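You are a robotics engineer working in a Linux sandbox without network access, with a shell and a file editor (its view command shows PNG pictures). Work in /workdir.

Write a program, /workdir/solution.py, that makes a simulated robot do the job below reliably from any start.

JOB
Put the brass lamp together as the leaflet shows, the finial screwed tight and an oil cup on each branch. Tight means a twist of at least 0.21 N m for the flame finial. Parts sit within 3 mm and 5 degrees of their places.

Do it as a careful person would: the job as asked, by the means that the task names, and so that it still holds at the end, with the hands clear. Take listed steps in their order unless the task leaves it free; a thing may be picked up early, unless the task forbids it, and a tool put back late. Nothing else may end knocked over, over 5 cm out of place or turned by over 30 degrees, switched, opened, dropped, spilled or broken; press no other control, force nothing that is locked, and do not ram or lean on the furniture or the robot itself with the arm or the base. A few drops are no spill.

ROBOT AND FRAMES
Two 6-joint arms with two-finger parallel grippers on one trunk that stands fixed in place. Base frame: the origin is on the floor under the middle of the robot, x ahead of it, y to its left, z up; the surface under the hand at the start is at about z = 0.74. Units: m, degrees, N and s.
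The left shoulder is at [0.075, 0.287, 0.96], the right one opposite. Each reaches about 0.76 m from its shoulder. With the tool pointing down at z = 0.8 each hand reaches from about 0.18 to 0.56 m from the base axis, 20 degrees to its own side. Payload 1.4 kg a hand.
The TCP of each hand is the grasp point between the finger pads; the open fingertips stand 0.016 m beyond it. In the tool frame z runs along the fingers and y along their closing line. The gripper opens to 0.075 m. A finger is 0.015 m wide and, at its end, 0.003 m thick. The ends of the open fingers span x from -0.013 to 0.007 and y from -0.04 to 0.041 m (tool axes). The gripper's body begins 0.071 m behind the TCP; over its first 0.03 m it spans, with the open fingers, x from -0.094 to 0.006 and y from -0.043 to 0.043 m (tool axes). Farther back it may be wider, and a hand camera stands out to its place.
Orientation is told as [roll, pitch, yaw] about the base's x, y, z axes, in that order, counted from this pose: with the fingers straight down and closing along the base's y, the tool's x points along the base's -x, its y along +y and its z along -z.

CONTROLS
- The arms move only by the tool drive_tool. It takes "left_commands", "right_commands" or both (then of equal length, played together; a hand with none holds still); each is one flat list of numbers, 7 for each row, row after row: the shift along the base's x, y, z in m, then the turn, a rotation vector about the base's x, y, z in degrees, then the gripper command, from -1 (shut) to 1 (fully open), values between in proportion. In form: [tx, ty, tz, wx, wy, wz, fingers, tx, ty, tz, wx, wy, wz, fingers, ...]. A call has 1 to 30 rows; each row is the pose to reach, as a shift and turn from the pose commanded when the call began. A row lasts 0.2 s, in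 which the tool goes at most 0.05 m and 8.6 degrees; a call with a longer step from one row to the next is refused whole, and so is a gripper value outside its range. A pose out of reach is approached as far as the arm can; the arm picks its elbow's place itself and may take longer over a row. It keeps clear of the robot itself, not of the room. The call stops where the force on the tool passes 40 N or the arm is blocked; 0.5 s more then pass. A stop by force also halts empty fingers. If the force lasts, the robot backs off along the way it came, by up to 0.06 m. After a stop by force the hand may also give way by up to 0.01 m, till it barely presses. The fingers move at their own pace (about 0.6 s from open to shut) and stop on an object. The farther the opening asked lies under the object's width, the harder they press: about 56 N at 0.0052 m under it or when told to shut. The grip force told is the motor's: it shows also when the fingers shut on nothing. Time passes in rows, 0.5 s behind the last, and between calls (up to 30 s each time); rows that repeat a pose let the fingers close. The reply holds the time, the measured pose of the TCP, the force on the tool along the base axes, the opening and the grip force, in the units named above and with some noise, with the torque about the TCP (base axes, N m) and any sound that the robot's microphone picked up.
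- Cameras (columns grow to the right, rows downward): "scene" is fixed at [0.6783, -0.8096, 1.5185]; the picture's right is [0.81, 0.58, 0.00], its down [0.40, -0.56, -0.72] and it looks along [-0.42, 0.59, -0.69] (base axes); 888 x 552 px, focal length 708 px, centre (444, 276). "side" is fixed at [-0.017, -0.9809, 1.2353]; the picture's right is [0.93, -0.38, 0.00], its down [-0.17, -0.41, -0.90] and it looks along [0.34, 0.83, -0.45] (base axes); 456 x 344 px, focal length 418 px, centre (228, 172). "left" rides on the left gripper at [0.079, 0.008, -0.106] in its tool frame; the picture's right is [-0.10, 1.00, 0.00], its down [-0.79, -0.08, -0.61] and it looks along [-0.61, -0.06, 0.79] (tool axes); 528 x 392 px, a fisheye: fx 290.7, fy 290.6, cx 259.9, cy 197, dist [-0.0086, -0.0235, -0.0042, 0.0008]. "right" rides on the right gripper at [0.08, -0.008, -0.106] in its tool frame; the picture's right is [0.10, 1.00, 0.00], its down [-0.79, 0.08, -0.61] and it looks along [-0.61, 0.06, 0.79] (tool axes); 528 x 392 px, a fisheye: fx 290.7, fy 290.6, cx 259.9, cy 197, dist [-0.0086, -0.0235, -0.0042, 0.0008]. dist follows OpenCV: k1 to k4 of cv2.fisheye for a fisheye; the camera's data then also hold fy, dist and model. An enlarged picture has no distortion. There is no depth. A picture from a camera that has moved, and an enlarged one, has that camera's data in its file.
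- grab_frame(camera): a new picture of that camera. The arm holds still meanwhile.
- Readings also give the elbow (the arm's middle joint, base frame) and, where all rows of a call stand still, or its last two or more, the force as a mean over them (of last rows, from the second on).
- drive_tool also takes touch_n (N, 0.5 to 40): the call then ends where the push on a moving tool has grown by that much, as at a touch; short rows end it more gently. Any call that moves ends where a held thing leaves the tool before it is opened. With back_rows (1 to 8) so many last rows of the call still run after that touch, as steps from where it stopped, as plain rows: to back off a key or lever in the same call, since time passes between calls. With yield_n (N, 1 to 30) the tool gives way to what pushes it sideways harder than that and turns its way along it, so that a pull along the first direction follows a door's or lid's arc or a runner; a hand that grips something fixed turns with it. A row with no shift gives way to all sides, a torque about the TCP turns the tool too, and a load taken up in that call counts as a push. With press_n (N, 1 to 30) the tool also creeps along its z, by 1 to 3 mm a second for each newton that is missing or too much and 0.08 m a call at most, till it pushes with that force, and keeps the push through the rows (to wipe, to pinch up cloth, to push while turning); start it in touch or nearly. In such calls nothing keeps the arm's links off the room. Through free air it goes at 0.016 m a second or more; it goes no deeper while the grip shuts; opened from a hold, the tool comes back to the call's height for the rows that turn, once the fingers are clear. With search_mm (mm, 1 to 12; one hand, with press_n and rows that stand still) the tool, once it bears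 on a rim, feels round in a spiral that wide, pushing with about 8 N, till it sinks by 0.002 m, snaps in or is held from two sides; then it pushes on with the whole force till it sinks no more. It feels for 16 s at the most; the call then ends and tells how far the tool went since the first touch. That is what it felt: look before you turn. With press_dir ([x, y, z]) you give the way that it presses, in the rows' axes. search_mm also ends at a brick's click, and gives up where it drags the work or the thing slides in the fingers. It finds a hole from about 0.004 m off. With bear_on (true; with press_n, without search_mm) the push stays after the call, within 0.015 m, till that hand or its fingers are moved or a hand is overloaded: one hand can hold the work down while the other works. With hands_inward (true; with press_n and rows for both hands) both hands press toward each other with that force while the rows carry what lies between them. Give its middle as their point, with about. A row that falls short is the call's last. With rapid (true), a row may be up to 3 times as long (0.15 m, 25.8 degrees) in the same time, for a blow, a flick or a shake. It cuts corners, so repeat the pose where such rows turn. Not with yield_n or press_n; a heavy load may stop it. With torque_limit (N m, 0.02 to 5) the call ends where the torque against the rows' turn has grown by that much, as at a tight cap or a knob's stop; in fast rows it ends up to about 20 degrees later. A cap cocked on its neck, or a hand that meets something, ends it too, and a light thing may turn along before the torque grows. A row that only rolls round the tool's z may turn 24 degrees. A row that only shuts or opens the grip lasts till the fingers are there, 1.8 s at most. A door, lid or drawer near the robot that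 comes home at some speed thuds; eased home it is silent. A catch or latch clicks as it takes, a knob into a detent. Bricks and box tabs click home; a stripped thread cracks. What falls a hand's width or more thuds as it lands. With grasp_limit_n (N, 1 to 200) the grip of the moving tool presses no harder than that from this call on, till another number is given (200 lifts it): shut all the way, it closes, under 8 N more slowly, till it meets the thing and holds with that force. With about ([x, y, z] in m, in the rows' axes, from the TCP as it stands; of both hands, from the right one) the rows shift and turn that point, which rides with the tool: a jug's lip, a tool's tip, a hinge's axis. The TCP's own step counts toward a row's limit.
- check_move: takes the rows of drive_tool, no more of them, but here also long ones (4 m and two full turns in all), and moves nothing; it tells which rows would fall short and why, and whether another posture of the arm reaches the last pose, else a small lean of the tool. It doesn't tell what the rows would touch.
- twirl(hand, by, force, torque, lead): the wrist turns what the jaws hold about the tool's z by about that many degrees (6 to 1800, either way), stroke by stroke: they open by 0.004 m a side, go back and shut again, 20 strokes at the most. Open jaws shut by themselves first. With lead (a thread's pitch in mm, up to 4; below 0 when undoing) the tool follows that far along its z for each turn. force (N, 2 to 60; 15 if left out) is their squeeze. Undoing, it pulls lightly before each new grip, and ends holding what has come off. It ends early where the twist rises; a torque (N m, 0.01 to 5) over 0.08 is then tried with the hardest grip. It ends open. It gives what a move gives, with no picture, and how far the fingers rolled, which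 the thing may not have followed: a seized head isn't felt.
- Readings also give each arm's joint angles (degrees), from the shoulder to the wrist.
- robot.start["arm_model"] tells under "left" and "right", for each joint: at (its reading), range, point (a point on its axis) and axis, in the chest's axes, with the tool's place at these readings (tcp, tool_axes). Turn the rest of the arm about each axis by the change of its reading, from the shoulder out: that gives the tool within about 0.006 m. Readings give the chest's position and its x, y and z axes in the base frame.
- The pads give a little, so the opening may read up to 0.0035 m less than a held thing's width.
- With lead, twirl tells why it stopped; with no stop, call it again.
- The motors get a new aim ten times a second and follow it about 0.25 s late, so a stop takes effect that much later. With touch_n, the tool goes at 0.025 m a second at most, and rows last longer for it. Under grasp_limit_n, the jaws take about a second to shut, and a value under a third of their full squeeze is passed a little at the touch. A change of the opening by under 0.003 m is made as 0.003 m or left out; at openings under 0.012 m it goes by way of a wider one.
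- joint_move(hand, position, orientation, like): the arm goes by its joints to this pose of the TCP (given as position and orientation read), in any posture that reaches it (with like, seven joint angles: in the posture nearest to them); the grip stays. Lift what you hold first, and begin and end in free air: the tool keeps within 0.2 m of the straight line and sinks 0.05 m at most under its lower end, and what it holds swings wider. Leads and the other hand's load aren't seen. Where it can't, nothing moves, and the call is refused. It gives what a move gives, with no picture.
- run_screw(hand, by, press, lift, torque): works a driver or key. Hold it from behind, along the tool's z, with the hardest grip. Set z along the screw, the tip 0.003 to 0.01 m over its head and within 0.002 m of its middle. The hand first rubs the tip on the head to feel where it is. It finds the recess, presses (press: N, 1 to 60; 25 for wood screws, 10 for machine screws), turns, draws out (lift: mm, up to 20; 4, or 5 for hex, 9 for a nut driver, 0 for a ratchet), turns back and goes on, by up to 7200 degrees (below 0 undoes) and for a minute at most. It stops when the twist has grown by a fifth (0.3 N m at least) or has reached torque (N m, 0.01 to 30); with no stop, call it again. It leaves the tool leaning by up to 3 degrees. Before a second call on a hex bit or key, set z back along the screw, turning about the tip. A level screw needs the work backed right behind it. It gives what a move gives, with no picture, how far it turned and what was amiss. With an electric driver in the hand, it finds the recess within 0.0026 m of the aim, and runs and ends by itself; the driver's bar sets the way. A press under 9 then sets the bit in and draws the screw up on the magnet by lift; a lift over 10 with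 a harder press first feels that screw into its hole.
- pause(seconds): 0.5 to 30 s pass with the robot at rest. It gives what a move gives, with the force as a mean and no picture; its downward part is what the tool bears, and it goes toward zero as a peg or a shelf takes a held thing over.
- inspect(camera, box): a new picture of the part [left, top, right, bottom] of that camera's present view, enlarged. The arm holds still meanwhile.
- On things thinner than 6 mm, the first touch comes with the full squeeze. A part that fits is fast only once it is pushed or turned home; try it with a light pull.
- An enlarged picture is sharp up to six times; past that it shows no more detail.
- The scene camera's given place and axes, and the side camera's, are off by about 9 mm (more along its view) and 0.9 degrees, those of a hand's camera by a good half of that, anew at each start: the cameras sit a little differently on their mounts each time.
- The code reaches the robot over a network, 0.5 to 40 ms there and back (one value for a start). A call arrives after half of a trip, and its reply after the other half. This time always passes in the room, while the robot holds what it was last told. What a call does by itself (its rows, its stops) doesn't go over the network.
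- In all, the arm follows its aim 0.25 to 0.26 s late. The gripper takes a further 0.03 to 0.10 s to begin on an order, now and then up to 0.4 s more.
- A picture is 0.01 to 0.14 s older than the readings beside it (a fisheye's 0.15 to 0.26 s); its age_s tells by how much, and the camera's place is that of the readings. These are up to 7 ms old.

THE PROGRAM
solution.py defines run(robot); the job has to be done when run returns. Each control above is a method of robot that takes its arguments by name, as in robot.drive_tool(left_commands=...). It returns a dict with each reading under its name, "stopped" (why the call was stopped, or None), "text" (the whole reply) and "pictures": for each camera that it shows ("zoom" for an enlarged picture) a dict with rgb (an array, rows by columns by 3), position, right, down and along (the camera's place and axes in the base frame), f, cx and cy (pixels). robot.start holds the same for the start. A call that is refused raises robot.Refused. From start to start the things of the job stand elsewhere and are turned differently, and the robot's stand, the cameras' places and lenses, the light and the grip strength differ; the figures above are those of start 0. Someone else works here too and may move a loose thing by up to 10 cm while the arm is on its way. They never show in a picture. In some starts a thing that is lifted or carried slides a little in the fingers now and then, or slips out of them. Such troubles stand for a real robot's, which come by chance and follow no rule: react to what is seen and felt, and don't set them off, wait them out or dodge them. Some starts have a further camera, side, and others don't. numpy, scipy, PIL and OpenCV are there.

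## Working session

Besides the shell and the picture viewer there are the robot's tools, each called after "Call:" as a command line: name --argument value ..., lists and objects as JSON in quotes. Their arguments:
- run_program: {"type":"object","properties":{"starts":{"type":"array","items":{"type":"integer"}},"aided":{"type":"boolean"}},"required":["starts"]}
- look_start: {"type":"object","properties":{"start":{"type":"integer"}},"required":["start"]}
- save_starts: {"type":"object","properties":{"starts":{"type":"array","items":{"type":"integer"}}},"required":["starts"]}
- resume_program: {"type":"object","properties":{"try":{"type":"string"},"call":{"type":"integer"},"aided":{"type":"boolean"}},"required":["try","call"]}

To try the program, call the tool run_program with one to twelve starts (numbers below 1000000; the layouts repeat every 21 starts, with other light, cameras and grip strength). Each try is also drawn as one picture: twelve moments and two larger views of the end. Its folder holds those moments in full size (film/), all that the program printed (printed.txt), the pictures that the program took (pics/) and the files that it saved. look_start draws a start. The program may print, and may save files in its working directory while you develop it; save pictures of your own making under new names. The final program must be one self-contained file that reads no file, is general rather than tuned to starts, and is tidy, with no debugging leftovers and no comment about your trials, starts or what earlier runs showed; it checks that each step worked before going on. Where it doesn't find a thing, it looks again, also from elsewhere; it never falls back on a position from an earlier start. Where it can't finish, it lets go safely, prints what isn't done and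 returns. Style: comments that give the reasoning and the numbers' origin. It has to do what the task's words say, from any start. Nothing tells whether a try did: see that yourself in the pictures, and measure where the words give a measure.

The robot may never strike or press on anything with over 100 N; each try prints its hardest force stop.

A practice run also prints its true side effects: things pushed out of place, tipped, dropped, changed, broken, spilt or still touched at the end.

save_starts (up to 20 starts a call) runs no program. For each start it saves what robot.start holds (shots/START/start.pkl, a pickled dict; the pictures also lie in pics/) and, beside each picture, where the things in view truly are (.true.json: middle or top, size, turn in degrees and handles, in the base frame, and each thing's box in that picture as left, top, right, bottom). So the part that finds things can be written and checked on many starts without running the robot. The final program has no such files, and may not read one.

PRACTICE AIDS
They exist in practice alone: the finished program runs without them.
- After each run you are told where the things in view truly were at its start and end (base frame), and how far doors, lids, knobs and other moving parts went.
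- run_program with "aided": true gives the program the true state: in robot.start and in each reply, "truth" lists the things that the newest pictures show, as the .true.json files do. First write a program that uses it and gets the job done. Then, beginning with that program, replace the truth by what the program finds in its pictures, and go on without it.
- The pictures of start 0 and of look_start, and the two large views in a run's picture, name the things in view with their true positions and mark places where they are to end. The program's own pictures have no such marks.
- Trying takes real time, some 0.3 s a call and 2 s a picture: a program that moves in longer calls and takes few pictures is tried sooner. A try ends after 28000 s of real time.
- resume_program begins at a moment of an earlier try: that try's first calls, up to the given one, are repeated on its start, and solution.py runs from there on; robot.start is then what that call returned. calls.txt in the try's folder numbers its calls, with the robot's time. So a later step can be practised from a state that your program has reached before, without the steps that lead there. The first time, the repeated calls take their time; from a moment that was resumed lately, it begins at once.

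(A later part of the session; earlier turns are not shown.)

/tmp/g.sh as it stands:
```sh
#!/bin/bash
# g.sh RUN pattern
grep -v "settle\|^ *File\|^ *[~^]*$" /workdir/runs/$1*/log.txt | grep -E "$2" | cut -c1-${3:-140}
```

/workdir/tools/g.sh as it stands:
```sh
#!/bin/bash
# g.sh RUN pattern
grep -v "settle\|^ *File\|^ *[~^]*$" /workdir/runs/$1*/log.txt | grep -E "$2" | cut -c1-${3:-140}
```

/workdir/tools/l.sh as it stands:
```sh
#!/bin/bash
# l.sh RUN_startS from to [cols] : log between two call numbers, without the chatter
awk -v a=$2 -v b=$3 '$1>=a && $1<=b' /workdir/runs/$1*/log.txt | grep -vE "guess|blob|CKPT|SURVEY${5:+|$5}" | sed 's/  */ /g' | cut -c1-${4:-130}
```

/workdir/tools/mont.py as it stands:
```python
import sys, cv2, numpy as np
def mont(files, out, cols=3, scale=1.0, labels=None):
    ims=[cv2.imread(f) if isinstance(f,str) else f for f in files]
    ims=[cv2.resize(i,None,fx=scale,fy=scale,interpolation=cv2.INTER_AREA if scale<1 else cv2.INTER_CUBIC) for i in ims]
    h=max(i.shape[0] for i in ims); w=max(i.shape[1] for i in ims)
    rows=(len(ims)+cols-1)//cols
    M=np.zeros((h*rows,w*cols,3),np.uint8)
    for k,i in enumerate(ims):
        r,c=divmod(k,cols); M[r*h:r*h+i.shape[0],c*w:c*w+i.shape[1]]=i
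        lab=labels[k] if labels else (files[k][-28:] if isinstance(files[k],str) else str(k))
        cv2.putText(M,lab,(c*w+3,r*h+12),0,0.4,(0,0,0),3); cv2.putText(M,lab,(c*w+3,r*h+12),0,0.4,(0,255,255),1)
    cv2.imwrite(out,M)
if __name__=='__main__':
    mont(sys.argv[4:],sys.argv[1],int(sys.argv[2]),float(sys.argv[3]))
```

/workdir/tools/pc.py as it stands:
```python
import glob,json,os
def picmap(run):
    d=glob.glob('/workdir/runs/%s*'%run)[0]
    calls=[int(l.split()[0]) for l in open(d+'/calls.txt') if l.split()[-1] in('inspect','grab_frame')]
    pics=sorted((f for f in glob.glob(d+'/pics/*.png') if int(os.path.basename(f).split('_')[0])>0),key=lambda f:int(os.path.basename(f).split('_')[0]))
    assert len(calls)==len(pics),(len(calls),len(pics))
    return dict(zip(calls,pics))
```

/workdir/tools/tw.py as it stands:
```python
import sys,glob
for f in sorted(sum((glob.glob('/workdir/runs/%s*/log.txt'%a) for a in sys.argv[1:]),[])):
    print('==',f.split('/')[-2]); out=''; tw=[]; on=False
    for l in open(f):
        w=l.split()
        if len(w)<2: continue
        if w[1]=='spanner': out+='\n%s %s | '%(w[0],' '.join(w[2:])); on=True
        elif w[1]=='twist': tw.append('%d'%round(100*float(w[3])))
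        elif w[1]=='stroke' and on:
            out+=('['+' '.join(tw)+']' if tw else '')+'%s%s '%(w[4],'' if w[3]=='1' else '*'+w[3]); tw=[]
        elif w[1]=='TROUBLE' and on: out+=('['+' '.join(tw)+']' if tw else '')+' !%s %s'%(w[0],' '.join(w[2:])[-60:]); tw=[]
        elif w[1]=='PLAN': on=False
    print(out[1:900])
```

```bash
cd /workdir; cat src/space.py src/turns.py src/grips.py
```

```text
from arm import *


# --- Keeping clear -------------------------------------------------------------------------------------------

TRUNK = np.array([[-0.2, -0.42, 0.0], [0.125, 0.42, 0.89]])     # corners of the plate that carries the arms
CLEAR = 0.015       # m kept round the hand on free moves: several times the error of a fast move


class Space:
    """Everything that one arm has to keep clear of, as it stands now."""

    def __init__(self, bench, arm, ignore=(), other=True):
        self.arm = arm
        things = [t for t in bench.things if t not in ignore and t is not arm.held]
        self.tree = cKDTree(np.vstack([bench.clutter] + [t.skin() for t in things]), balanced_tree=False, compact_nodes=False)
        self.other = bench.other(arm).balls() if other else None

    def clearance(self, q, width, load=None, floor=0.0):
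        """Least free distance for each posture. Bulky parts of the arm count 5 mm larger than the fingertips.

        load: points of a held thing, in tool axes. floor: how much lower the table counts."""
        centres, radii = self.arm.balls(q, width)
        radii = radii + 0.005 * np.r_[~TIPS, np.ones(len(radii) - len(TIPS))]
        if load is not None:
            centres = np.concatenate([apply(self.arm.posed(q), load), centres], -2)
            radii = np.r_[np.zeros(len(load)), radii]
        small = radii < 0.02
        gap = centres[..., 2] - TABLE + floor - radii
        for mine, far in ((small, 0.035), (~small, 0.09)):
            apart = self.tree.query(centres[..., mine, :], distance_upper_bound=far)[0]
            gap[..., mine] = np.minimum(gap[..., mine], apart - radii[mine])
        gap = gap.min(-1)
        # check_move shows that the robot keeps about 0.04 m from its plate and 0.015 m from its upper arm.
        ends, sizes = centres[..., :-4, :], radii[:-4]
        outside = np.maximum(np.maximum(TRUNK[0] - ends, ends - TRUNK[1]), 0)
        gap = np.minimum(gap, (norm(outside) - sizes).min(-1) - 0.034)
        hand = np.r_[:len(radii) - 40:5, len(radii) - 40:len(radii) - 12]
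        upper = norm(centres[..., hand, None, :] - centres[..., None, -4:, :])
        gap = np.minimum(gap, (upper - radii[hand, None] - radii[-4:]).min((-1, -2)) - 0.01)
        if self.other is not None:
            mine, theirs = ((r > 0.006) | (np.arange(len(r)) % 6 == 0) for r in (radii, self.other[1]))
            apart = norm(centres[..., mine, None, :] - self.other[0][theirs])
            gap = np.minimum(gap, (apart - radii[mine, None] - self.other[1][theirs]).min((-1, -2)) - 0.015)
        return gap

    def route(self, goal, width):
        """Joint angles along a free way to the goal. If need be, it first leads out of the tight ends."""
        start, load = self.arm.q, self.arm.held.load() if self.arm.held else None
        with suppress(Trouble):
            return self.link(start, goal, width, load)
        outward, inward = self.escape(start, width, load), self.escape(goal, width, load)
        return np.vstack([outward, self.link(outward[-1], inward[-1], width, load), inward[::-1]])

    def escape(self, q, width, load):
        """Small steps from a posture into the open, each the one of many drawn that gains most room."""
        way, draw = [q], np.random.default_rng(0)
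        for _ in range(10):
            steps = way[-1] + np.linspace(0, 1, 5)[:, None, None] * draw.normal(0, [1, 1, 1, 2, 2, 3], (80, 6))
            gap = np.minimum(self.clearance(steps, width, load), 2 * CLEAR)
            gain = (gap[-1] - gap[0]) * (gap.min(0) > gap[0] - 0.0005) * (self.arm.reach(self.arm.posed(steps[-1]))[1] > 1)
            if gain.max() > 0.0005:
                way.append(steps[-1, gain.argmax()])
        return np.array(way)

    def link(self, start, goal, width, load):
        """A free way between two postures: direct, or by way of one or two drawn ones."""
        arm = self.arm
        ends = self.clearance(np.array([start, goal]), width, load)
        tips = arm.posed(np.array([start, goal]))[:, :3, 3]

        def leg(a, b):
            return a + np.linspace(0, 1, int(np.abs((b - a) * [1, 1, 1, 0.6, 0.5, 0.4]).max() / 2) + 2)[1:, None] * (b - a)

        def free(a, b):
            # Near an end that is itself tight, the way need only widen with the distance from it.
            for q in (leg(a, b)[3::4], leg(a, b)):
                if len(q):
                    away = norm(arm.posed(q)[:, None, :3, 3] - tips)
                    need = np.minimum((ends - 0.002 + 0.15 * away).min(1), CLEAR)
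                    if (self.clearance(q, width, load) < need).any():
                        return False
            return True

        if free(start, goal):
            return leg(start, goal)
        draw = np.random.default_rng(0)
        for scatter in (8, 16, 28, 45):
            vias = start + draw.uniform(0, 1, (70, 1)) * (goal - start) + draw.normal(0, scatter, (70, 6))
            vias = np.clip(vias - [0, 0.7 * scatter, 0, 0, 0, 0], Q_LOW + 8, Q_HIGH - 8)
            vias = vias[(arm.reach(arm.posed(vias))[1] > 5) & (self.clearance(vias, width, load) > 1.5 * CLEAR)]
            vias = vias[np.argsort(norm(vias - start) + norm(vias - goal))]
            outward, inward = [], []
            for via in vias[:25]:
                out, back = free(start, via), free(via, goal)
                if out and back:
                    return np.vstack([leg(start, via), leg(via, goal)])
                outward, inward = outward + [via] * out, inward + [via] * back
            for a in outward[:4]:
                for b in inward[:4]:
                    if free(a, b):
                        return np.vstack([leg(start, a), leg(a, b), leg(b, goal)])
        raise Trouble(f'no free way for the {arm.side} arm')

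    def way_out(self, T, width, length=0.05):
        """The straight way off a tight place that gains room soonest: its end, and the least room on it."""
        back = -T[:3, 2]
        ways = unit([back, back + 0.4 * UP, back + UP, back + 3 * UP, UP, back * [1, 1, 0]]
                    + [back + 0.4 * sign * T[:3, 0] for sign in (1, -1)])
        steps = length * np.array([0.06, 0.12, 0.2, 0.3, 0.45, 0.7, 1.0])
        poses = shifted(T, ways[:, None] * steps[:, None])
        q, room = self.arm.reach(poses)
        usable = np.minimum.accumulate(room, 1) > min(self.arm.reach(T)[1], 0) - 0.5
        gap = np.where(usable, self.clearance(q, width, floor=0.003), -0.001)
        best = np.argmax(4 * gap.min(1) + np.minimum(gap, CLEAR).mean(1) + 0.01 * usable.mean(1))
        return [T, *poses[best]][usable[best].sum()], gap[best].min()


def travel(bench, arm, T, pace=0.04):
    """Take the arm to a true pose along a free way."""
    goal, room = arm.reach(T)
    if room < 0:
        raise Trouble(f'a pose is out of the {arm.side} arm\'s reach')
    q = Space(bench, arm).route(goal, arm.width)
    poses, last, rows = forward(arm.side, q)[0], arm.read, []
    for k in range(len(q) - 1):
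        step = difference(poses[k + 1], last)
        # Short rows near both ends, where things are close and the arm would cut corners.
        near = min(norm(poses[k, :3, 3] - end[:3, 3]) for end in (arm.read, poses[-1]))
        if max(norm(step[:3]), norm(step[3:]) / 3.2) > min(pace, 0.015 + near / 2):
            rows, last = rows + [k], poses[k]
    arm.steer(q[rows + [-1]])


def withdraw(bench, arm):
    """Draw the hand straight back out of wherever it is."""
    arm.follow([Space(bench, arm).way_out(arm.T, arm.width)[0]], 0.01, free=False)
from moves import *


# --- Turning things round the rod ----------------------------------------------------------------------------

def wrapped(degrees, period=360):
    return (degrees + period / 2) % period - period / 2


def stretch(good):
    """First and last place of the longest unbroken run of true values."""
    ends = np.flatnonzero(np.diff(np.r_[0, good, 0])).reshape(-1, 2)
    return ends[np.argmax(ends[:, 1] - ends[:, 0])] - [0, 1] if len(ends) else (0, 0)


LEAD = 4.5      # degrees that the hand goes round before it meets the branch: 5 mm at that radius


def nudges(sign):
    """Tool poses, in a branch's axes, with the tips of the shut fingers 5 mm beside its lowest bend."""
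    R = np.array([tilted(azimuth, tilt) @ turn(UP, roll) for azimuth in range(0, 360, 20)
                  for tilt in (8, 22, 35, 46, 55) for roll in (-80, -40, 0, 40, 80)])
    T, tree = pose(R, [0.047, -0.035 * sign, 0.0] - R @ [0, 0, 0.016]), cKDTree(SHAPE['branch'].skin())
    for _ in range(4):
        centres, radii = hand_balls(T, 0.0)
        T = shifted(T, np.outer((tree.query(centres, distance_upper_bound=0.04)[0] - radii).min(1) - 0.005, [0, sign, 0]))
    return T[np.abs(apply(T, [0, 0, 0.012])[:, 1] + 0.015 * sign) < 0.011]


def best_stroke(bench, ring, left):
    """The best way to push a branch round by that many degrees, or by some of them: arm, branch, pose, degrees."""
    branches, G = bench.fitted('branch'), nudges(np.sign(left))
    steps = np.linspace(0, left + LEAD * np.sign(left), int(abs(left) / 8) + 3)
    orbit = np.array([about(ring.T[:3, 3], R) for R in turn(UP, steps)])
    T = orbit @ (np.array([branch.T for branch in branches])[:, None] @ G)[:, :, None]
    best = np.inf, None
    for arm in bench.arms:
        first = strain(arm, standoff(T[:, :, 0], 0.04)) / 2 + [branch.failed(arm, G) for branch in branches]
        worst = np.maximum.accumulate(strain(arm, T), -1) * 1.5
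        # The branches go round with the hand, so they matter only at the start.
        usable, later = np.isfinite(first + worst[..., 1]), Space(bench, arm, branches, other=False)
        q = arm.reach(np.array([T[usable, 0], standoff(T[usable, 0], 0.015)]))[0]
        first[usable] += crowding(Space(bench, arm, other=False).clearance(q, 0.0).min(0), 0.003)
        bound = np.where(np.abs(steps) < 2 * LEAD, np.inf, first[..., None] + worst + np.abs(steps - steps[-1]) / 20)

        def surcharge(i, j, k):
            way = T[i[:, None], j[:, None], (k[:, None] * np.linspace(0, 1, 5)).astype(int)]
            return crowding(later.clearance(arm.reach(way)[0], 0.0).min(1), 0.005)

        cost, place = cheapest(bound, surcharge, best[0])
        if place:
            best = cost, (arm, branches[place[0]], G[place[1]], steps[place[2]])
    if not best[1]:
        raise Trouble('no branch can be reached to turn the ring')
    return best[1]


def turn_ring(bench, degrees):
    """Turn the ring, which is loose on the rod till the finial is tight, by pushing a branch round."""
    ring = bench.fitted('ring')[0]
    goal = heading(ring.T[:3, 0]) + degrees
    for _ in range(5):
        left = wrapped(goal - heading(ring.T[:3, 0]))
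        if abs(left) < 8:
            return
        arm, branch, G, by = best_stroke(bench, ring, left)
        log('FORK', left, by, arm.side, G[:3, 2], heading(branch.T[:3, 0]))  # DEV
        branch.failures.append((arm, G))
        park(bench, bench.other(arm))
        arm.grip(0.0)
        travel(bench, arm, standoff(branch.T @ G, 0.04))
        compare(bench, whole(ring, branch), [arm.side])
        arm.settle(branch.T @ G, 0.002, 2)
        steps = np.r_[np.linspace(0, by, int(abs(by) / 6) + 2)[1:], by - LEAD * np.sign(by)]
        arm.follow([about(ring.T[:3, 3], R) @ branch.T @ G for R in turn(UP, steps)], 0.006)
        branch.failures.pop()
        ring.frame.local = ring.frame.local @ pose(turn(UP, steps[-1]))
        ring.frame.loosen(resting(0.0003, 4))
        for other in bench.fitted('branch'):
            other.frame.loosen(doubt(0.0003, 1.5))
        withdraw(bench, arm)
        if compare(bench, whole(ring, *bench.fitted('branch')), [arm.side, 'scene']).max() < 1:
            raise Trouble('the ring is not to be seen after turning')
        log('   ring', wrapped(goal - heading(ring.T[:3, 0])))  # DEV


class Spanner:
    """The hand as a spanner for the finial.

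    The rod's top is mostly too high and too far for the hand to stand over it and twirl, so the hand leans,
    takes the finial by its round base and swings round the rod, stroke by stroke."""
    OPEN, PAD, PINCH = 0.044, np.array([0, 0, 0.0095]), 0.009     # the fingertips stay clear of the bead
    PITCH = 0.00125     # m a turn: an M8 thread
    # N m, as a mean of three readings that each scatter by 0.04; the task asks for 0.21. A weak grip begins
    # to slide at about the lower figure, and at twice the higher one the whole lamp would turn.
    FIRM, TIGHT = 0.29, 0.36

    def __init__(self, bench):
        self.bench, choices = bench, []
        self.foot, self.bead, self.finial = (bench.fitted(kind)[0] for kind in ('foot', 'bead', 'finial'))
        for arm in bench.arms:
            azimuths = heading(self.foot.T[:3, 3] - SHOULDER[arm.side]) + np.arange(90, -91, -5.0)
            space = Space(bench, arm, [self.finial, self.bead], other=False)
            for self.tilt in (30, 40, 50, 60, 70):
                T = self.hand(azimuths, LEVELS['finial'] + 0.004)
                cost = strain(arm, T)
                good = cost < 0.8
                good[good] = space.clearance(arm.reach(T[good])[0], self.OPEN) > 0.008
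                first, last = stretch(good)
                spare = max(last - first - 24, 0) // 2
                arc, middle = slice(first + spare, last - spare + 1), T[(first + last) // 2]
                cost = 1.5 * cost[arc].mean() + self.tilt / 300 - len(azimuths[arc]) / 12 + self.foot.failed(arm, middle[None])[0]
                choices += [(cost, self.tilt, azimuths[arc], arm, middle)] * (len(azimuths[arc]) > 7)
        if not choices:
            raise Trouble('there is no room to turn the finial')
        _, self.tilt, arc, self.arm, middle = min(choices, key=lambda choice: choice[0])
        self.foot.failures.append((self.arm, middle))
        self.stations, self.errors = np.linspace(arc[0], arc[-1], 5), np.zeros((5, 6))
        self.azimuth = self.door = arc[0]
        log('spanner', self.arm.side, self.tilt, self.stations)  # DEV

    def hand(self, azimuth, height=None):
        R, height = tilted(azimuth, self.tilt), height or self.finial.frame.local[2, 3]
        return pose(R, apply(self.foot.T, [0, 0, height + self.PINCH]) - R @ self.PAD)

    def gap(self):
        return self.finial.T[2, 3] - self.bead.T[2, 3] - (LEVELS['finial'] - LEVELS['bead'])

    def look(self):
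        return compare(self.bench, whole(self.bead, self.finial), [self.arm.side])[0, 1] == 1

    def rehearse(self):
        """Go once round the arc with open fingers, and note at each station how the arm's reading errs."""
        bench, arm = self.bench, self.arm
        park(bench, bench.other(arm))
        arm.grip(self.OPEN)
        poses = self.hand(self.stations)
        ways = [Space(bench, arm).way_out(T, self.OPEN) for T in poses]
        door = np.argmax([min(room, 0.005) + 0.1 * norm(difference(end, poses[k])[:3]) + 0.0001 * k for k, (end, room) in enumerate(ways)])
        at = self.door = self.stations[door]
        outer = ways[door][0]
        travel(bench, arm, outer)
        self.look()
        arm.follow([nudged(self.hand(at), 0.35 * difference(outer, self.hand(at)))])
        if not self.look() and not witnessed(bench, self.finial, self.bead):
            self.finial.fitted, self.finial.lost = False, True
            raise Trouble('the finial is not on the rod')
        if norm(difference(arm.T, self.hand(at))[:3]) > 0.06:
            raise Trouble('the hand does not see the finial')
        for k in range(4, -1, -1):
            arm.follow(self.hand(np.linspace(at, self.stations[k], int(abs(at - self.stations[k]) / 8) + 2)))
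            at = self.stations[k]
            self.look()
            self.errors[k] = difference(arm.read, arm.T)

    def swing(self, end, free):
        azimuths = np.linspace(self.azimuth, end, int(abs(end - self.azimuth) / 6) + 2)[1:]
        errors = np.array([np.interp(-azimuths, -self.stations, e) for e in self.errors.T]).T
        self.arm.steer(inverse(self.arm.side, np.array([*map(nudged, self.hand(azimuths), errors)]))[0], free)
        self.azimuth = end

    def follow_up(self, turned):
        """See how far the finial has gone with a stroke: all the way, or less where the fingers slid."""
        start, frame = self.finial.T, self.finial.frame
        self.foot.frame.loosen(resting(0.0005, 0))
        for share in (1, 0.75, 0.5, 0.25, 0):
            T = pose(turn(UP, -share * turned + heading(start[:3, 0])), start[:3, 3] - UP * self.PITCH * share * turned / 360)
            frame.put(T, doubt([0.0003, 0.0003, 0.0005], [0.5, 0.5, 12]), self.foot.frame)
            if self.look():
                log('   stroke', turned, share, self.gap() * 1000, heading(self.finial.T[:3, 0]))  # DEV
                return True
        frame.put(start, doubt([0.0003, 0.0003, 0.001], [0.5, 0.5, 45]), self.foot.frame)
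        return False

    def tighten(self, idle):
        """One stroke in short steps with the hardest grip. True if it ends with the finial tight."""
        arm, twists = self.arm, [0.0, 0.0]
        for end in np.arange(self.azimuth - 5, self.stations[-1] - 1, -5):
            self.swing(end, False)
            twists.append(arm.twist - idle)
            log('      twist', end, twists[-1], arm.force)  # DEV
            means = np.convolve(twists, np.ones(3) / 3, 'valid')
            if means[-1] > self.TIGHT or means[-1] < means.max() > self.FIRM:
                return True
            arm.working = max(means[-1], 0)
        return False

    def run(self):
        """Run the finial down in a light grip that would slide if it bound, and tighten it in short steps."""
        arm, first, last, idle, unseen = self.arm, self.stations[0], self.stations[-1], [0.0], 0
        self.rehearse()
        for _ in range(4500 // int(first - last)):
            start, near = first, self.gap() < 0.0016 or idle[-1] > np.median(idle) + 0.15
            if near:
                # The flame is wider than the base: begin where the fingers shut beside it, not on its edges.
                starts = np.arange(first, last + 20, -5)
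                start = starts[np.argmax(np.abs(wrapped(starts - heading(self.finial.T[:3, 0]), 180)) < 40)]
                self.swing(start, True)
            DEV.width = 0.026  # DEV
            arm.grip(0.0, 200 if near else 12)
            if arm.width < 0.015:
                raise Trouble('the fingers missed the finial')
            tight = near and self.tighten(np.clip(np.median(idle), 0, 0.15))
            if not near:
                self.swing(last, False)
                idle.append(arm.twist)
            turned = start - self.azimuth
            self.bench.tight = tight and self.gap() < 0.003
            arm.relax()
            arm.grip(self.OPEN)
            self.swing(self.door if tight else first, True)
            unseen = 0 if self.follow_up(turned) else unseen + 1
            if tight:
                withdraw(self.bench, arm)
                if not self.bench.tight:
                    raise Trouble('the finial binds before it is down')
                return
            if unseen > 1:
                raise Trouble('the finial is not to be seen between the fingers')
        raise Trouble('the finial does not get tight')
from bench import *


# --- Ways to hold each part ----------------------------------------------------------------------------------

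def girdle(height, width, cost=0.0):
    """Pinches across a turned part at one height, from every side."""
    return [((0, 0, height), (np.cos(a), np.sin(a), 0), width, cost) for a in np.radians(np.arange(0, 180, 15))]


def slant(x, z, degrees, width, cost):
    """A pinch within the plane y = 0, which is level while a branch or the finial lies on its side."""
    return (x, 0, z), tuple(turn([0, -1, 0], degrees)[:, 0]), width, cost


# Each pinch: its middle (mm) and its direction in the part's axes, the width there (mm), and a cost that
# ranks a grip on flat faces or a tall cylinder before one on a lip or a tube.
PINCHES = {
    'dish': girdle(15.5, 24), 'bowl': girdle(21.5, 24), 'ring': girdle(9.5, 58), 'bead': girdle(7, 30),
    'stout': girdle(20, 38.7), 'slim': girdle(25, 26.4),
    'cup': [((1.7 * x, 1.7 * y, 27), (x, y, 0), 46.6, 0) for x, y, _ in circle(1, 0, 5)]
    + [((-18.6 * x, -18.6 * y, 23.5), tuple(unit([x, y, k])), 4 + 5 * k, 1.5 + k) for x, y, _ in circle(1, 0, 5) for k in (0.5, 1)],
    'finial': girdle(5.7, 26) + [((0, 0, 33), (0, 1, 0), 6, 0.3), ((0, 0, 32), (1, 0, 0), 31, 1.0)]
    + [slant(0, 5.7, degrees, 27.6, 1 + abs(degrees) / 30) for degrees in (-30, -15, 15, 30)],
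    'branch': [((3.5, 0, 9), (0, 1, 0), 11.6, 0), ((20, 0, 26), (0, 1, 0), 10, 0.6), ((45, 0, 7.5), (0, 1, 0), 10, 0.8),
               ((60, 0, 20.5), (0, 1, 0), 20, 1.0), slant(0, -8.5, 0, 11.8, 0.3), slant(60, 22.5, 0, 20, 0.8),
               slant(60, 22, -13, 20, 1.0), slant(32, 16.3, 33, 11.5, 0.8), slant(32, 16, -28, 58, 1.6),
               slant(12.3, 6.7, 53, 57, 1.0), slant(56.5, 16.7, 85, 29.5, 1.2)],
}
# Places on the pads to pinch with (mm, tool axes), and their cost: the deeper, the more room for error.
PADS = (((-2, 0, 4), 0.0), ((0, 0, 8), 0.1), ((0.5, 0, 10.3), 0.2), ((1, 0, 12), 0.4))
SPARES = np.array([0.009, 0.007, 0.005, 0.0035])    # m between each open finger and the part: the most that fits
COMING = pose(p=np.outer([0, 0.01], -UP))[:, None]      # the open hand at the part, and on its way there


class Grips:
    """All grips on one kind of part that keep the hand off the rest of it; T is the tool in the part's axes."""
    known = {}

    def __init__(self, kind):
        tree, found, tested = cKDTree(SHAPE[kind].skin()), [], {}

        def gaps(T, width):
            return tree.query(hand_balls(T, width)[0], distance_upper_bound=0.04)[0] - SHUT_BALLS[:, 3]

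        for middle, across, width, cost in PINCHES[kind]:
            first = unit(np.cross(across, UP if abs(across[2]) < 0.9 else [1, 0, 0]))
            ahead = turn(across, np.arange(0, 360, 10)) @ first
            R = np.vstack([np.stack([np.cross(y, ahead), y + 0 * ahead, ahead], -1) for y in np.outer([1, -1], across)])
            for pad, more in PADS:
                T = pose(R, (middle - R @ pad) / 1000)
                case = middle, pad, None if kind in ROUND + ('ring',) else across     # round parts: one side will do
                if case not in tested:
                    shut = gaps(T, width / 1000 + 0.0025)
                    fits = np.flatnonzero((shut[:, :len(TIPS)].min(1) > 0.0003) & (shut[:, len(TIPS):].min(1) > 0.004))
                    openings = opened(width / 1000, SPARES[:4 if kind == 'branch' else 1])
                    room = np.minimum([gaps(T[fits] @ COMING, opening).min((0, 2)) for opening in openings], 0.004)
                    tested[case] = [row for row in zip(fits, openings[room.argmax(0)], room.max(0)) if row[2] > 0.0022]
                found += [(T[k], width / 1000, opening, cost + more + 200 * (0.004 - room), np.array(pad) / 1000)
                          for k, opening, room in tested[case]]
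        self.T, self.width, self.opening, self.cost, self.pad = map(np.array, zip(*found))

    @classmethod
    def of(cls, kind):
        if kind not in cls.known:
            cls.known[kind] = cls(kind)
        return cls.known[kind]


def opened(width, spare=SPARES[0]):
    return np.minimum(width + 2 * spare, 0.075)


def standoff(T, by):
    """The tool drawn back from a part on the table: half along its fingers, half upward."""
    return shifted(T, by * unit(UP - T[..., :3, 2]))


def strain(arm, T):
    """Cost of tool poses that come near the end of a joint or of the reach; infinite beyond."""
    q, room = arm.reach(T)
    folded = np.maximum(np.abs(q[..., 4] - 90) - 55, 0) / 15    # wrist nearly locked: it swings wide for little
    return np.where(room > 1, 4 / np.maximum(room, 1) + folded, np.inf)


def crowding(gap, least):
    """Cost of a free distance: infinite under the least, and fading over the next centimetre."""
    return np.where(gap > least, 0.8 * np.exp(np.minimum(least - gap, 0) / 0.004), np.inf)
```

```bash
cd /workdir; python3 tools/tw.py 031; tools/g.sh 031_start93 "TROUBLE|PLAN|RELAY|closed|RAKE|put down|FOUND|found|MISSING" 170 | tail -70
```

```text
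== 031_start102
1380 left 50 [ 35.2 3.9 -27.3 -58.6 -89.8] | 7.14 6.85 6.43 5.98 5.56 5.23 4.74 4.39 4.03 3.49 2.95 2.63 2.21 1.86 1.58 [-7 8 -2 3 0 0 5 0 -3 8 3 -1 3 1 -1 -1 -3 -3 -1 -3 -1 1 5 2 -3]1.14 [4 1 5 0 -2 4 5 -2 0 -7]0.96 [6 4 1 4 5 5 0 4 1 2 2 2 7 6 3 2 -1 5 2 6 3 2 6 -2 -2]0.48 [4 -1 -3 1 0 -1 2 5 -1 1 3 2]0.47 [11 9 15 12 10 17 20 22 26 34 40 37]0.32 
== 031_start104

== 031_start85
960 left 40 [ 34. 2.8 -28.5 -59.7 -91. ] | 7.7 7.34 6.87 6.56 6.08 5.64 5.27 4.79 4.36 4.0 3.4 3.05 2.8 2.31 1.87 1.41 [-3 3 5 5 -5 0 5 0 -3 -6 2 -2 3 3 3 0 2 4 -1 -3 1 -1 -2 4 -2]0.91 [3 0 1 -1 -4 -3 -1 -1 -1 -2 -4 -6]1.3 [-3 -4 -4 7 2 -1 -2 -4 -1 0 3 0 -2 -2 -3 -1 -1 1 -1 0 -4 -4 -4 -3 -2]1.1 [3 1 1 6 6 5 5 12 18 17 24]0.83 [19 16 18 60 35]1.39 
== 031_start86
822 left 40 [ 31.4 1.4 -28.6 -58.6 -88.6] | 7.67 7.26 6.78 6.37 5.95 5.65 5.09 4.69 4.33 3.83 3.42 2.96 2.59 2.18 1.79 1.3 [-3 -5 -2 0 -3 -6 -1 -5 -1 -6 -4 -2 -3 -4 -6]1.19 [-4 -3 2 -5 0 -6 -1 -3 -4 1 -2 -5 0 -4 -5 -4 0 -4 -4 -3 -3 4 -2 0]0.61 [-1 -2 -2 -4 -5 -3 -2 -3 1 -1 0 -2 -3]0.6 [4 13 10 8 16 26 33 42 54]0.65 
== 031_start87
870 left 50 [ 13.8 -17.4 -48.7 -79.9 -111.2] | 7.35 6.97 6.57 6.2 5.83 5.38 4.99 4.6 4.14 3.76 3.38 2.89 2.59 2.24 1.67 1.54 [-2 -2 -3 -7 -3 -5 -3 -5 -5 -3 -8 -5 -5 -3 -7 -3 -6 -3 -3 -4 -3 -7 -3]1.39 [-3 2 2 -5 -3 4 -2 0 -7 0 1 0 2 -2 3 1 5 2 -1 -1 -6 1 -2 0 1]0.94 [1 -4 0 0 -10 1 8 2 7 4 6 13]0.6 [15 34 26 20 16 25 39 58]0.42 
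== 031_start88

== 031_start89
962 left 50 [ 33.9 3.9 -26.1 -56.1 -86.1] | 7.26 6.81 6.45 6.03 5.5 5.1 4.76 4.38 3.96 3.56 3.12 2.84 2.66 2.05 1.74 1.21 [-2 1 3 4 1 -2 1 3 2 7 0 3 3 6 3 1 2 2 2 5 1 5 -3 0]0.86 [-4 -1 -2 0 3 -1 6 3 8 3 -1 2 -1 -3 -1]1.0 [1 2 2 -1 0 2 2 -3 4 1 2 6 4 4 5 3 9 8 7 8 6 4 7 2]0.45 [15 15 12 26 24 10 5 -14 12 27 63]0.47 [27 34 48]0.03 
== 031_start90
919 right 40 [ 86.3 56.3 26.3 -3.7 -33.7] | 7.84 7.35 7.42 7.1 6.63 6.34 6.0 5.62 5.2 4.83 4.43 4.0 3.6 3.2 2.76 2.12 1.78 1.36 [1 4 5 7 9 17 19 29 30 40 53]1.1 
== 031_start91
819 right 60 [101.6 70.4 39.1 7.9 -23.4] | 7.45 7.03 6.68 6.14 5.85 5.47 4.91 4.4 4.05 3.77 3.23 2.93 2.36 2.05 1.58 [-1 -1 3 3 0 0 -1 -2 0 -2 4 -1 5 0 -1 5 -2 -3 3 7 1 2 -1 0]1.06 [4 0 2 0 0 -1 -3 -1 -1 1 2 -3 3 5 1 -2 -2 1 3 2 2 2 -3 -5 -1]0.79 [-1 1 5 2 4 -2 3 -2 3 1]0.81 [-3 -1 -1 -2 -1 -1 -4 6 -2 -5 2 1 2 8 2 9 12 11 9 17 12 13 14 19 33]0.84 [9 24 28 29 23 15 -13 -10 -1 4 6]0.85 [3 12 22 21 13 18 -6 10 13 16 9 2 -9 -16 10 19 35 31 26] !1255 ng left the tool; the commanded pose is now the measured one
1270 left 40 [ 32.2 0.9 -30.3 -61.6 -92.8] | [31 39 43]0.87 
== 031_start92
1250 right 50 [ 91.7 61.7 31.7 1.7 -28.3] | 7.64 7.23 6.82 6.39 5.93 5.55 5.11 4.69 4.31 3.85 3.44 3.04 2.58 2.21 1.83 1.4 [4 1 -1 0 -3 3 3 3 3 0 2 -2 3 -4 5 4 6 7 0 3 3 1 -1 1]0.94 [-3 -3 -5 -2 -1 -2 -3 -2 -1 -5 -3 -3 -1 -5 0]0.79 [-3 0 0 -4 -3 0 4 -2 1 0 -4 6 7 9 8 12 14 17 17 18 28 27 29 28]0.43 [-13 15 34 39 32 27]0.69 
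== 031_start93

== 031_start99
893 left 50 [ 36.1 4.8 -26.4 -57.7 -88.9] | 7.33 6.92 6.51 6.07 5.63 5.19 4.75 4.36 4.01 3.57 3.61 2.81 2.77 2.01 1.66 1.11 [4 2 5 6 5 1 1 -2 3 5 0]0.7 [4 1 8 4 4 8 10 4 5 10 3 1 2 6 6 3 4 -1 4 0 3 2 3 1 3]0.42 [-1 1 3 6 3 5 1 4 0 6 2 0]0.42 [5 5 8 9 12 13 17 22 21 24 26 35 33 28 27]0.22 
  36 FOUND branch scene at [23.7 -8.7 74.7] -110
  56 FOUND slim right at [21.4 21.2 74. ] -0
  64 PLAN dish 0.91 ('left', np.int64(199), np.int64(22)) 0
  76 closed 22.6 24.0
  78 TROUBLE the left arm was stopped: stopped in row 7 (left hand): the held thing left the tool; the commanded pose is now the measured one
  96 FOUND dish scene at [37.7  6.2 74. ] -0
  96 PLAN dish 1.08 ('left', np.int64(445), np.int64(20)) 0
 106 closed 22.6 24.0
 168 PLAN stout 0.37 ('left', np.int64(1516), np.int64(20)) 0
 180 closed 34.3 38.7
 249 PLAN ring 1.0 ('left', np.int64(2786), np.int64(6)) 0
 261 closed 57.2 58.0
 351 PLAN slim 0.46 ('right', np.int64(914), np.int64(15)) 0
 367 closed 22.9 26.4
 459 PLAN branch 0.96 ('right', np.int64(290), np.int64(2)) 0
 478 closed 9.1 10.0
 510 PLAN branch 2.05 ('left', np.int64(1775), np.int64(2)) 0
 526 closed 25.7 29.5
 559 PLAN branch 3.52 ('right', np.int64(1024), np.int64(0)) 0
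 559 RELAY branch 3.52 0.98 4.93 ('right', np.float64(1.6085339840150221))
 575 closed 16.6 20.0
 577 TROUBLE the right arm was stopped: stopped in row 3 (right hand): the held thing left the tool; the commanded pose is now the measured one
 596 FOUND branch scene at [ 33.8 -57.8  74.6] 9
 596 PLAN branch 4.67 ('right', np.int64(1024), np.int64(1)) 0
 596 RELAY branch 4.67 0.96 5.15 ('right', np.float64(1.6130251680389687))
 608 closed 0.0 11.5
 613 TROUBLE the fingers missed the branch
 629 FOUND branch scene at [ 33.8 -57.9  74.6] 13
 629 PLAN branch 4.76 ('right', np.int64(1024), np.int64(1)) 0
 629 RELAY branch 4.76 0.96 5.31 ('right', np.float64(1.6146156966736813))
 643 closed 0.0 29.5
 648 TROUBLE the fingers missed the branch
 662 FOUND branch scene at [ 35.1 -57.9  74.6] 17
 662 PLAN branch 5.1 ('right', np.int64(1024), np.int64(1)) 0
 662 RELAY branch 5.1 0.96 5.56 ('right', np.float64(1.615438965255817))
 674 closed 0.0 57.0
 679 TROUBLE the fingers missed the branch
 694 FOUND branch scene at [ 35.4 -59.3  74.6] 26
 694 PLAN branch 5.71 ('right', np.int64(1777), np.int64(0)) 80
 694 RELAY branch 4.89 0.96 5.62 ('right', np.float64(1.6160623347926346))
 704 closed 0.0 20.0
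 709 TROUBLE the fingers missed the branch
 725 FOUND branch scene at [ 36.7 -60.7  74.7] 39
 725 PLAN branch 5.75 ('right', np.int64(1777), np.int64(0)) 80
 725 RELAY branch 4.93 0.96 5.47 ('right', np.float64(1.6311022592668014))
 738 closed 3.9 29.5
 743 TROUBLE the fingers missed the branch
 758 FOUND branch scene at [ 37.  -61.2  74.7] 44
 758 PLAN branch 5.82 ('right', np.int64(1777), np.int64(0)) 80
 758 RELAY branch 5.0 0.96 5.76 ('right', np.float64(1.631457116678675))
 772 TROUBLE the right arm was stopped: stopped in row 2 (right hand): the force on the tool passed its limit at 40 N (the readings are from after the stop); the commande
 784 PLAN branch 5.87 ('right', np.int64(1777), np.int64(0)) 80
 784 RELAY branch 5.05 0.97 5.96 ('right', np.float64(1.6248115417864921))
 788 TROUBLE the branch is not where it was
 803 FOUND branch scene at [ 37.8 -64.9  74.7] 74
 803 PLAN branch 10.24 ('right', np.int64(1774), np.int64(0)) 100
 803 RELAY branch 9.34 0.97 5.9 ('right', np.float64(1.624844828220928))
 815 closed 8.6 57.0
 820 TROUBLE the fingers missed the branch
 835 FOUND branch scene at [ 39.6 -67.4  74.7] 110
 835 PLAN branch 3.37 ('right', np.int64(1183), np.int64(1)) 0
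 835 RELAY branch 3.37 0.97 5.17 ('right', np.float64(1.6381516327549543))
 848 TROUBLE the fingers do not get round the branch
 864 PLAN branch 3.31 ('right', np.int64(1183), np.int64(1)) 0
 864 RELAY branch 3.31 0.97 5.77 ('right', np.float64(1.6386281135248983))
 877 TROUBLE the fingers do not get round the branch
 891 PLAN branch 4.1 ('right', np.int64(1161), np.int64(1)) 0
 891 RELAY branch 4.1 0.98 6.24 ('right', np.float64(1.6256796734059762))
 903 closed 8.8 11.5
 906 put down branch [43.2  2.1 74.7] 146.57 [0.1 1.  0. ]
```

```bash
cd /workdir; tools/l.sh 031_start93 596 645 190 "guess" | head -70; cat tools/pp.py | head -30; cat tools/fits.py | head -20
```

```text
 596 fit#238 scene branch! q 0.90 sur 0 share 1.00 [-0.5 -0.3 -0.2] 
 596 FOUND branch scene at [ 33.8 -57.8 74.6] 9
 596 PLAN branch 4.67 ('right', np.int64(1024), np.int64(1)) 0
 596 RELAY branch 4.67 0.96 5.15 ('right', np.float64(1.6130251680389687))
 600 fit#239 right branch q 0.87 sur 4 share 1.00 [-3.4 -4.9 -0.4] 
 602 settle [ 1.1 -1.4 -0.3 3.7 -3.4 7.1] [-4. -1.5 -2.9 -0.4 2.2 -0.4]
 603 fit#240 right branch q 0.94 sur 3 share 0.95 [-2. -0.5 -0.1] 
 605 settle [-1.2 -0.7 -2.2 -1.1 -2.8 -3.1] [-3.1 -1.9 -5.4 4.8 2.4 -0.3]
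 606 settle [-2.2 0.5 -0.6 4.7 5.3 -3.1] [-2.5 -1.9 -5.6 3.5 2.4 -0.3]
 607 settle [-0.6 -0.9 0.4 0.2 0.3 -4.4] [-2.5 -1.9 -5.6 2.8 2.4 -0.3]
 607 before close [ 0.6 0.9 -0.4 -0.2 -0.3 4.4]
 608 closed 0.0 11.5
 613 TROUBLE the fingers missed the branch
 620 fit#241 scene foot q 0.98 sur 0 share 0.53 [-0. -0.1 0. ] 
 621 fit#242 scene dish q 0.95 sur 0 share 0.79 [ 0.2 -0.3 -0.3] 
 622 fit#243 scene ring q 0.98 sur 0 share 0.63 [ 0.1 -0.1 -0.2] 
 622 fit#244 scene branch q 0.93 sur 0 share 0.84 [-0.1 -0.2 -0. ] 
 622 fit#245 scene branch q 0.85 sur 0 share 0.42 [0. 0. 0.1] 
 624 fit#246 scene foot q 0.96 sur 0 share 0.53 [-0. -0. 0.] 
 625 fit#247 scene bowl q 0.92 sur 0 share 1.00 [-0.1 0.3 0.2] 
 626 fit#248 scene dish q 0.96 sur 0 share 0.79 [ 0.1 -0.3 -0.2] 
 627 fit#249 scene branch q 0.98 sur 0 share 0.84 [ 0. -0.1 -0.1] 
 629 fit#250 scene branch! q 0.97 sur 1 share 1.00 [-0.6 -2. 0.5] 
 629 FOUND branch scene at [ 33.8 -57.9 74.6] 13
 629 PLAN branch 4.76 ('right', np.int64(1024), np.int64(1)) 0
 629 RELAY branch 4.76 0.96 5.31 ('right', np.float64(1.6146156966736813))
 633 fit#251 right branch q 0.70 sur 0 share 1.00 [ 0.5 -1.9 0. ] 
 633 fit#252 right branch+ q 0.71 sur 0 share 1.00 [ 0.5 -1.9 0. ] 
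 633 fit#253 right branch+ q 0.71 sur 0 share 1.00 [ 0.5 -1.9 0.1] REJECTED
 635 settle [-2.1 3.3 -2.1 6. 4.5 -1.7] [-3. 2.1 -7. 12.2 -4.4 -3.3]
 637 blocked [-2.6 3.2 -2.5 5.5 6.1 -1.5] [-0.5 -0.4 0.3]
 638 fit#254 right branch q 0.78 sur 0 share 1.00 [-0.4 -0.1 -0.1] 
 640 settle [-0.3 2. 0. 2.4 -0.4 2.4] [-2.5 2.4 -7. 11.6 -4.7 -2.9]
 642 blocked [-2.6 1.9 0.2 6.7 7. -2.6] [ 1.1 -0.8 -0.1]
 642 before close [ 2.6 -1.9 -0.2 -6.7 -7. 2.6]
 643 closed 0.0 29.5
"""pp.py RUN scale cols call call ... : montage of the pictures taken at (or last before) these calls -> v/p.png"""
import sys,cv2,numpy as np
from pc import *
M=picmap(sys.argv[1]); h=int(sys.argv[2]); cols=int(sys.argv[3]); ims=[]
for c in sys.argv[4:]:
    if c[0]=='f': f=sorted(glob.glob('/workdir/runs/%s*/film/*'%sys.argv[1]))[int(c[1:])]; n=os.path.basename(f)
    else: n=max(k for k in M if k<=int(c)); f=M[n]
    im=cv2.imread(f); s=min(h/im.shape[0],1.4*h/im.shape[1]); im=cv2.resize(im,None,fx=s,fy=s,interpolation=cv2.INTER_AREA); o=np.zeros((h,int(1.4*h)+1,3),np.uint8); o[:im.shape[0],:im.shape[1]]=im[:h]
    cv2.putText(o,str(n),(3,14),0,.5,(0,255,255),1); ims.append(o)
ims+=[ims[0]*0]*(-len(ims)%cols)
cv2.imwrite('/workdir/v/p.png',np.vstack([np.hstack(ims[i:i+cols]) for i in range(0,len(ims),cols)]))
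import sys,glob; sys.path.insert(0,'/workdir/tools')
from mont import mont
d=sorted(glob.glob('/workdir/runs/'+sys.argv[1]+'*'))[-1]; n=[int(x) for x in sys.argv[2:]]
mont(['%s/fits/%04d.jpg'%(d,i) for i in n],'/workdir/v/f.png',min(5,len(n)),1,[str(i) for i in n])
```

```bash
cd /workdir; tools/l.sh 031_start93 559 597 190 "guess" | head -40; python3 tools/fits.py 031_start93 238 239 240 250 251 254; cd tools; python3 pp.py 031_start93 330 3 600 603 633 638 f6 f7
```

```text
 559 PLAN branch 3.52 ('right', np.int64(1024), np.int64(0)) 0
 559 RELAY branch 3.52 0.98 4.93 ('right', np.float64(1.6085339840150221))
 567 fit#225 right branch q 0.79 sur 16 share 1.00 [-7.2 -8.1 -2.5] 
 567 fit#226 right branch+ q 0.78 sur 12 share 1.00 [-7.2 -8.1 -2.4] 
 567 fit#227 right branch+ q 0.79 sur 5 share 1.00 [-7.4 -8.5 -3. ] 
 569 settle [ 1.2 -0.6 -0.2 -1.4 1.3 1.5] [-2. 1.2 -4. 1.6 -1.3 -3.6]
 570 fit#228 right branch q 0.86 sur 3 share 1.00 [-1.9 -0.8 -0. ] 
 572 settle [ 0.3 -0.7 -1.7 1.1 -0. 0.8] [-1.6 -0.2 -4. 2. -1.3 -3.1]
 573 settle [-0.4 0. -1. 1.2 -0.2 2.3] [-1.6 -0.7 -4.3 2. -1.3 -3.1]
 574 settle [-0.8 0.2 0. 2.6 3.3 2. ] [-1.6 -0.7 -4.3 0.7 -1.3 -2.4]
 574 before close [ 0.8 -0.2 -0. -2.6 -3.3 -2. ]
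 575 closed 16.6 20.0
 577 TROUBLE the right arm was stopped: stopped in row 3 (right hand): the held thing left the tool; the commanded pose is now the measured one
 587 fit#229 scene foot q 0.98 sur 2 share 0.53 [ 0.3 -1. 0.1] 
 588 fit#230 scene dish q 0.96 sur 1 share 0.79 [ 0.3 -0.5 -0.6] 
 589 fit#231 scene ring q 0.97 sur 4 share 0.65 [-0. 1. -1.2] 
 589 fit#232 scene branch q 0.98 sur 0 share 0.84 [-0.1 -0.2 -0.1] 
 589 fit#233 scene branch q 0.86 sur 0 share 0.45 [ 0.1 0. -0.1] 
 591 fit#234 scene foot q 0.96 sur 1 share 0.54 [-0. 0.1 0.3] 
 592 fit#235 scene bowl q 0.92 sur 1 share 1.00 [-0.1 0.3 0. ] 
 593 fit#236 scene dish q 0.97 sur 0 share 0.79 [ 0.2 -0.4 -0.4] 
 594 fit#237 scene branch q 0.98 sur 0 share 0.84 [ 0. -0. -0.2] 
 596 fit#238 scene branch! q 0.90 sur 0 share 1.00 [-0.5 -0.3 -0.2] 
 596 FOUND branch scene at [ 33.8 -57.8 74.6] 9
 596 PLAN branch 4.67 ('right', np.int64(1024), np.int64(1)) 0
 596 RELAY branch 4.67 0.96 5.15 ('right', np.float64(1.6130251680389687))
```

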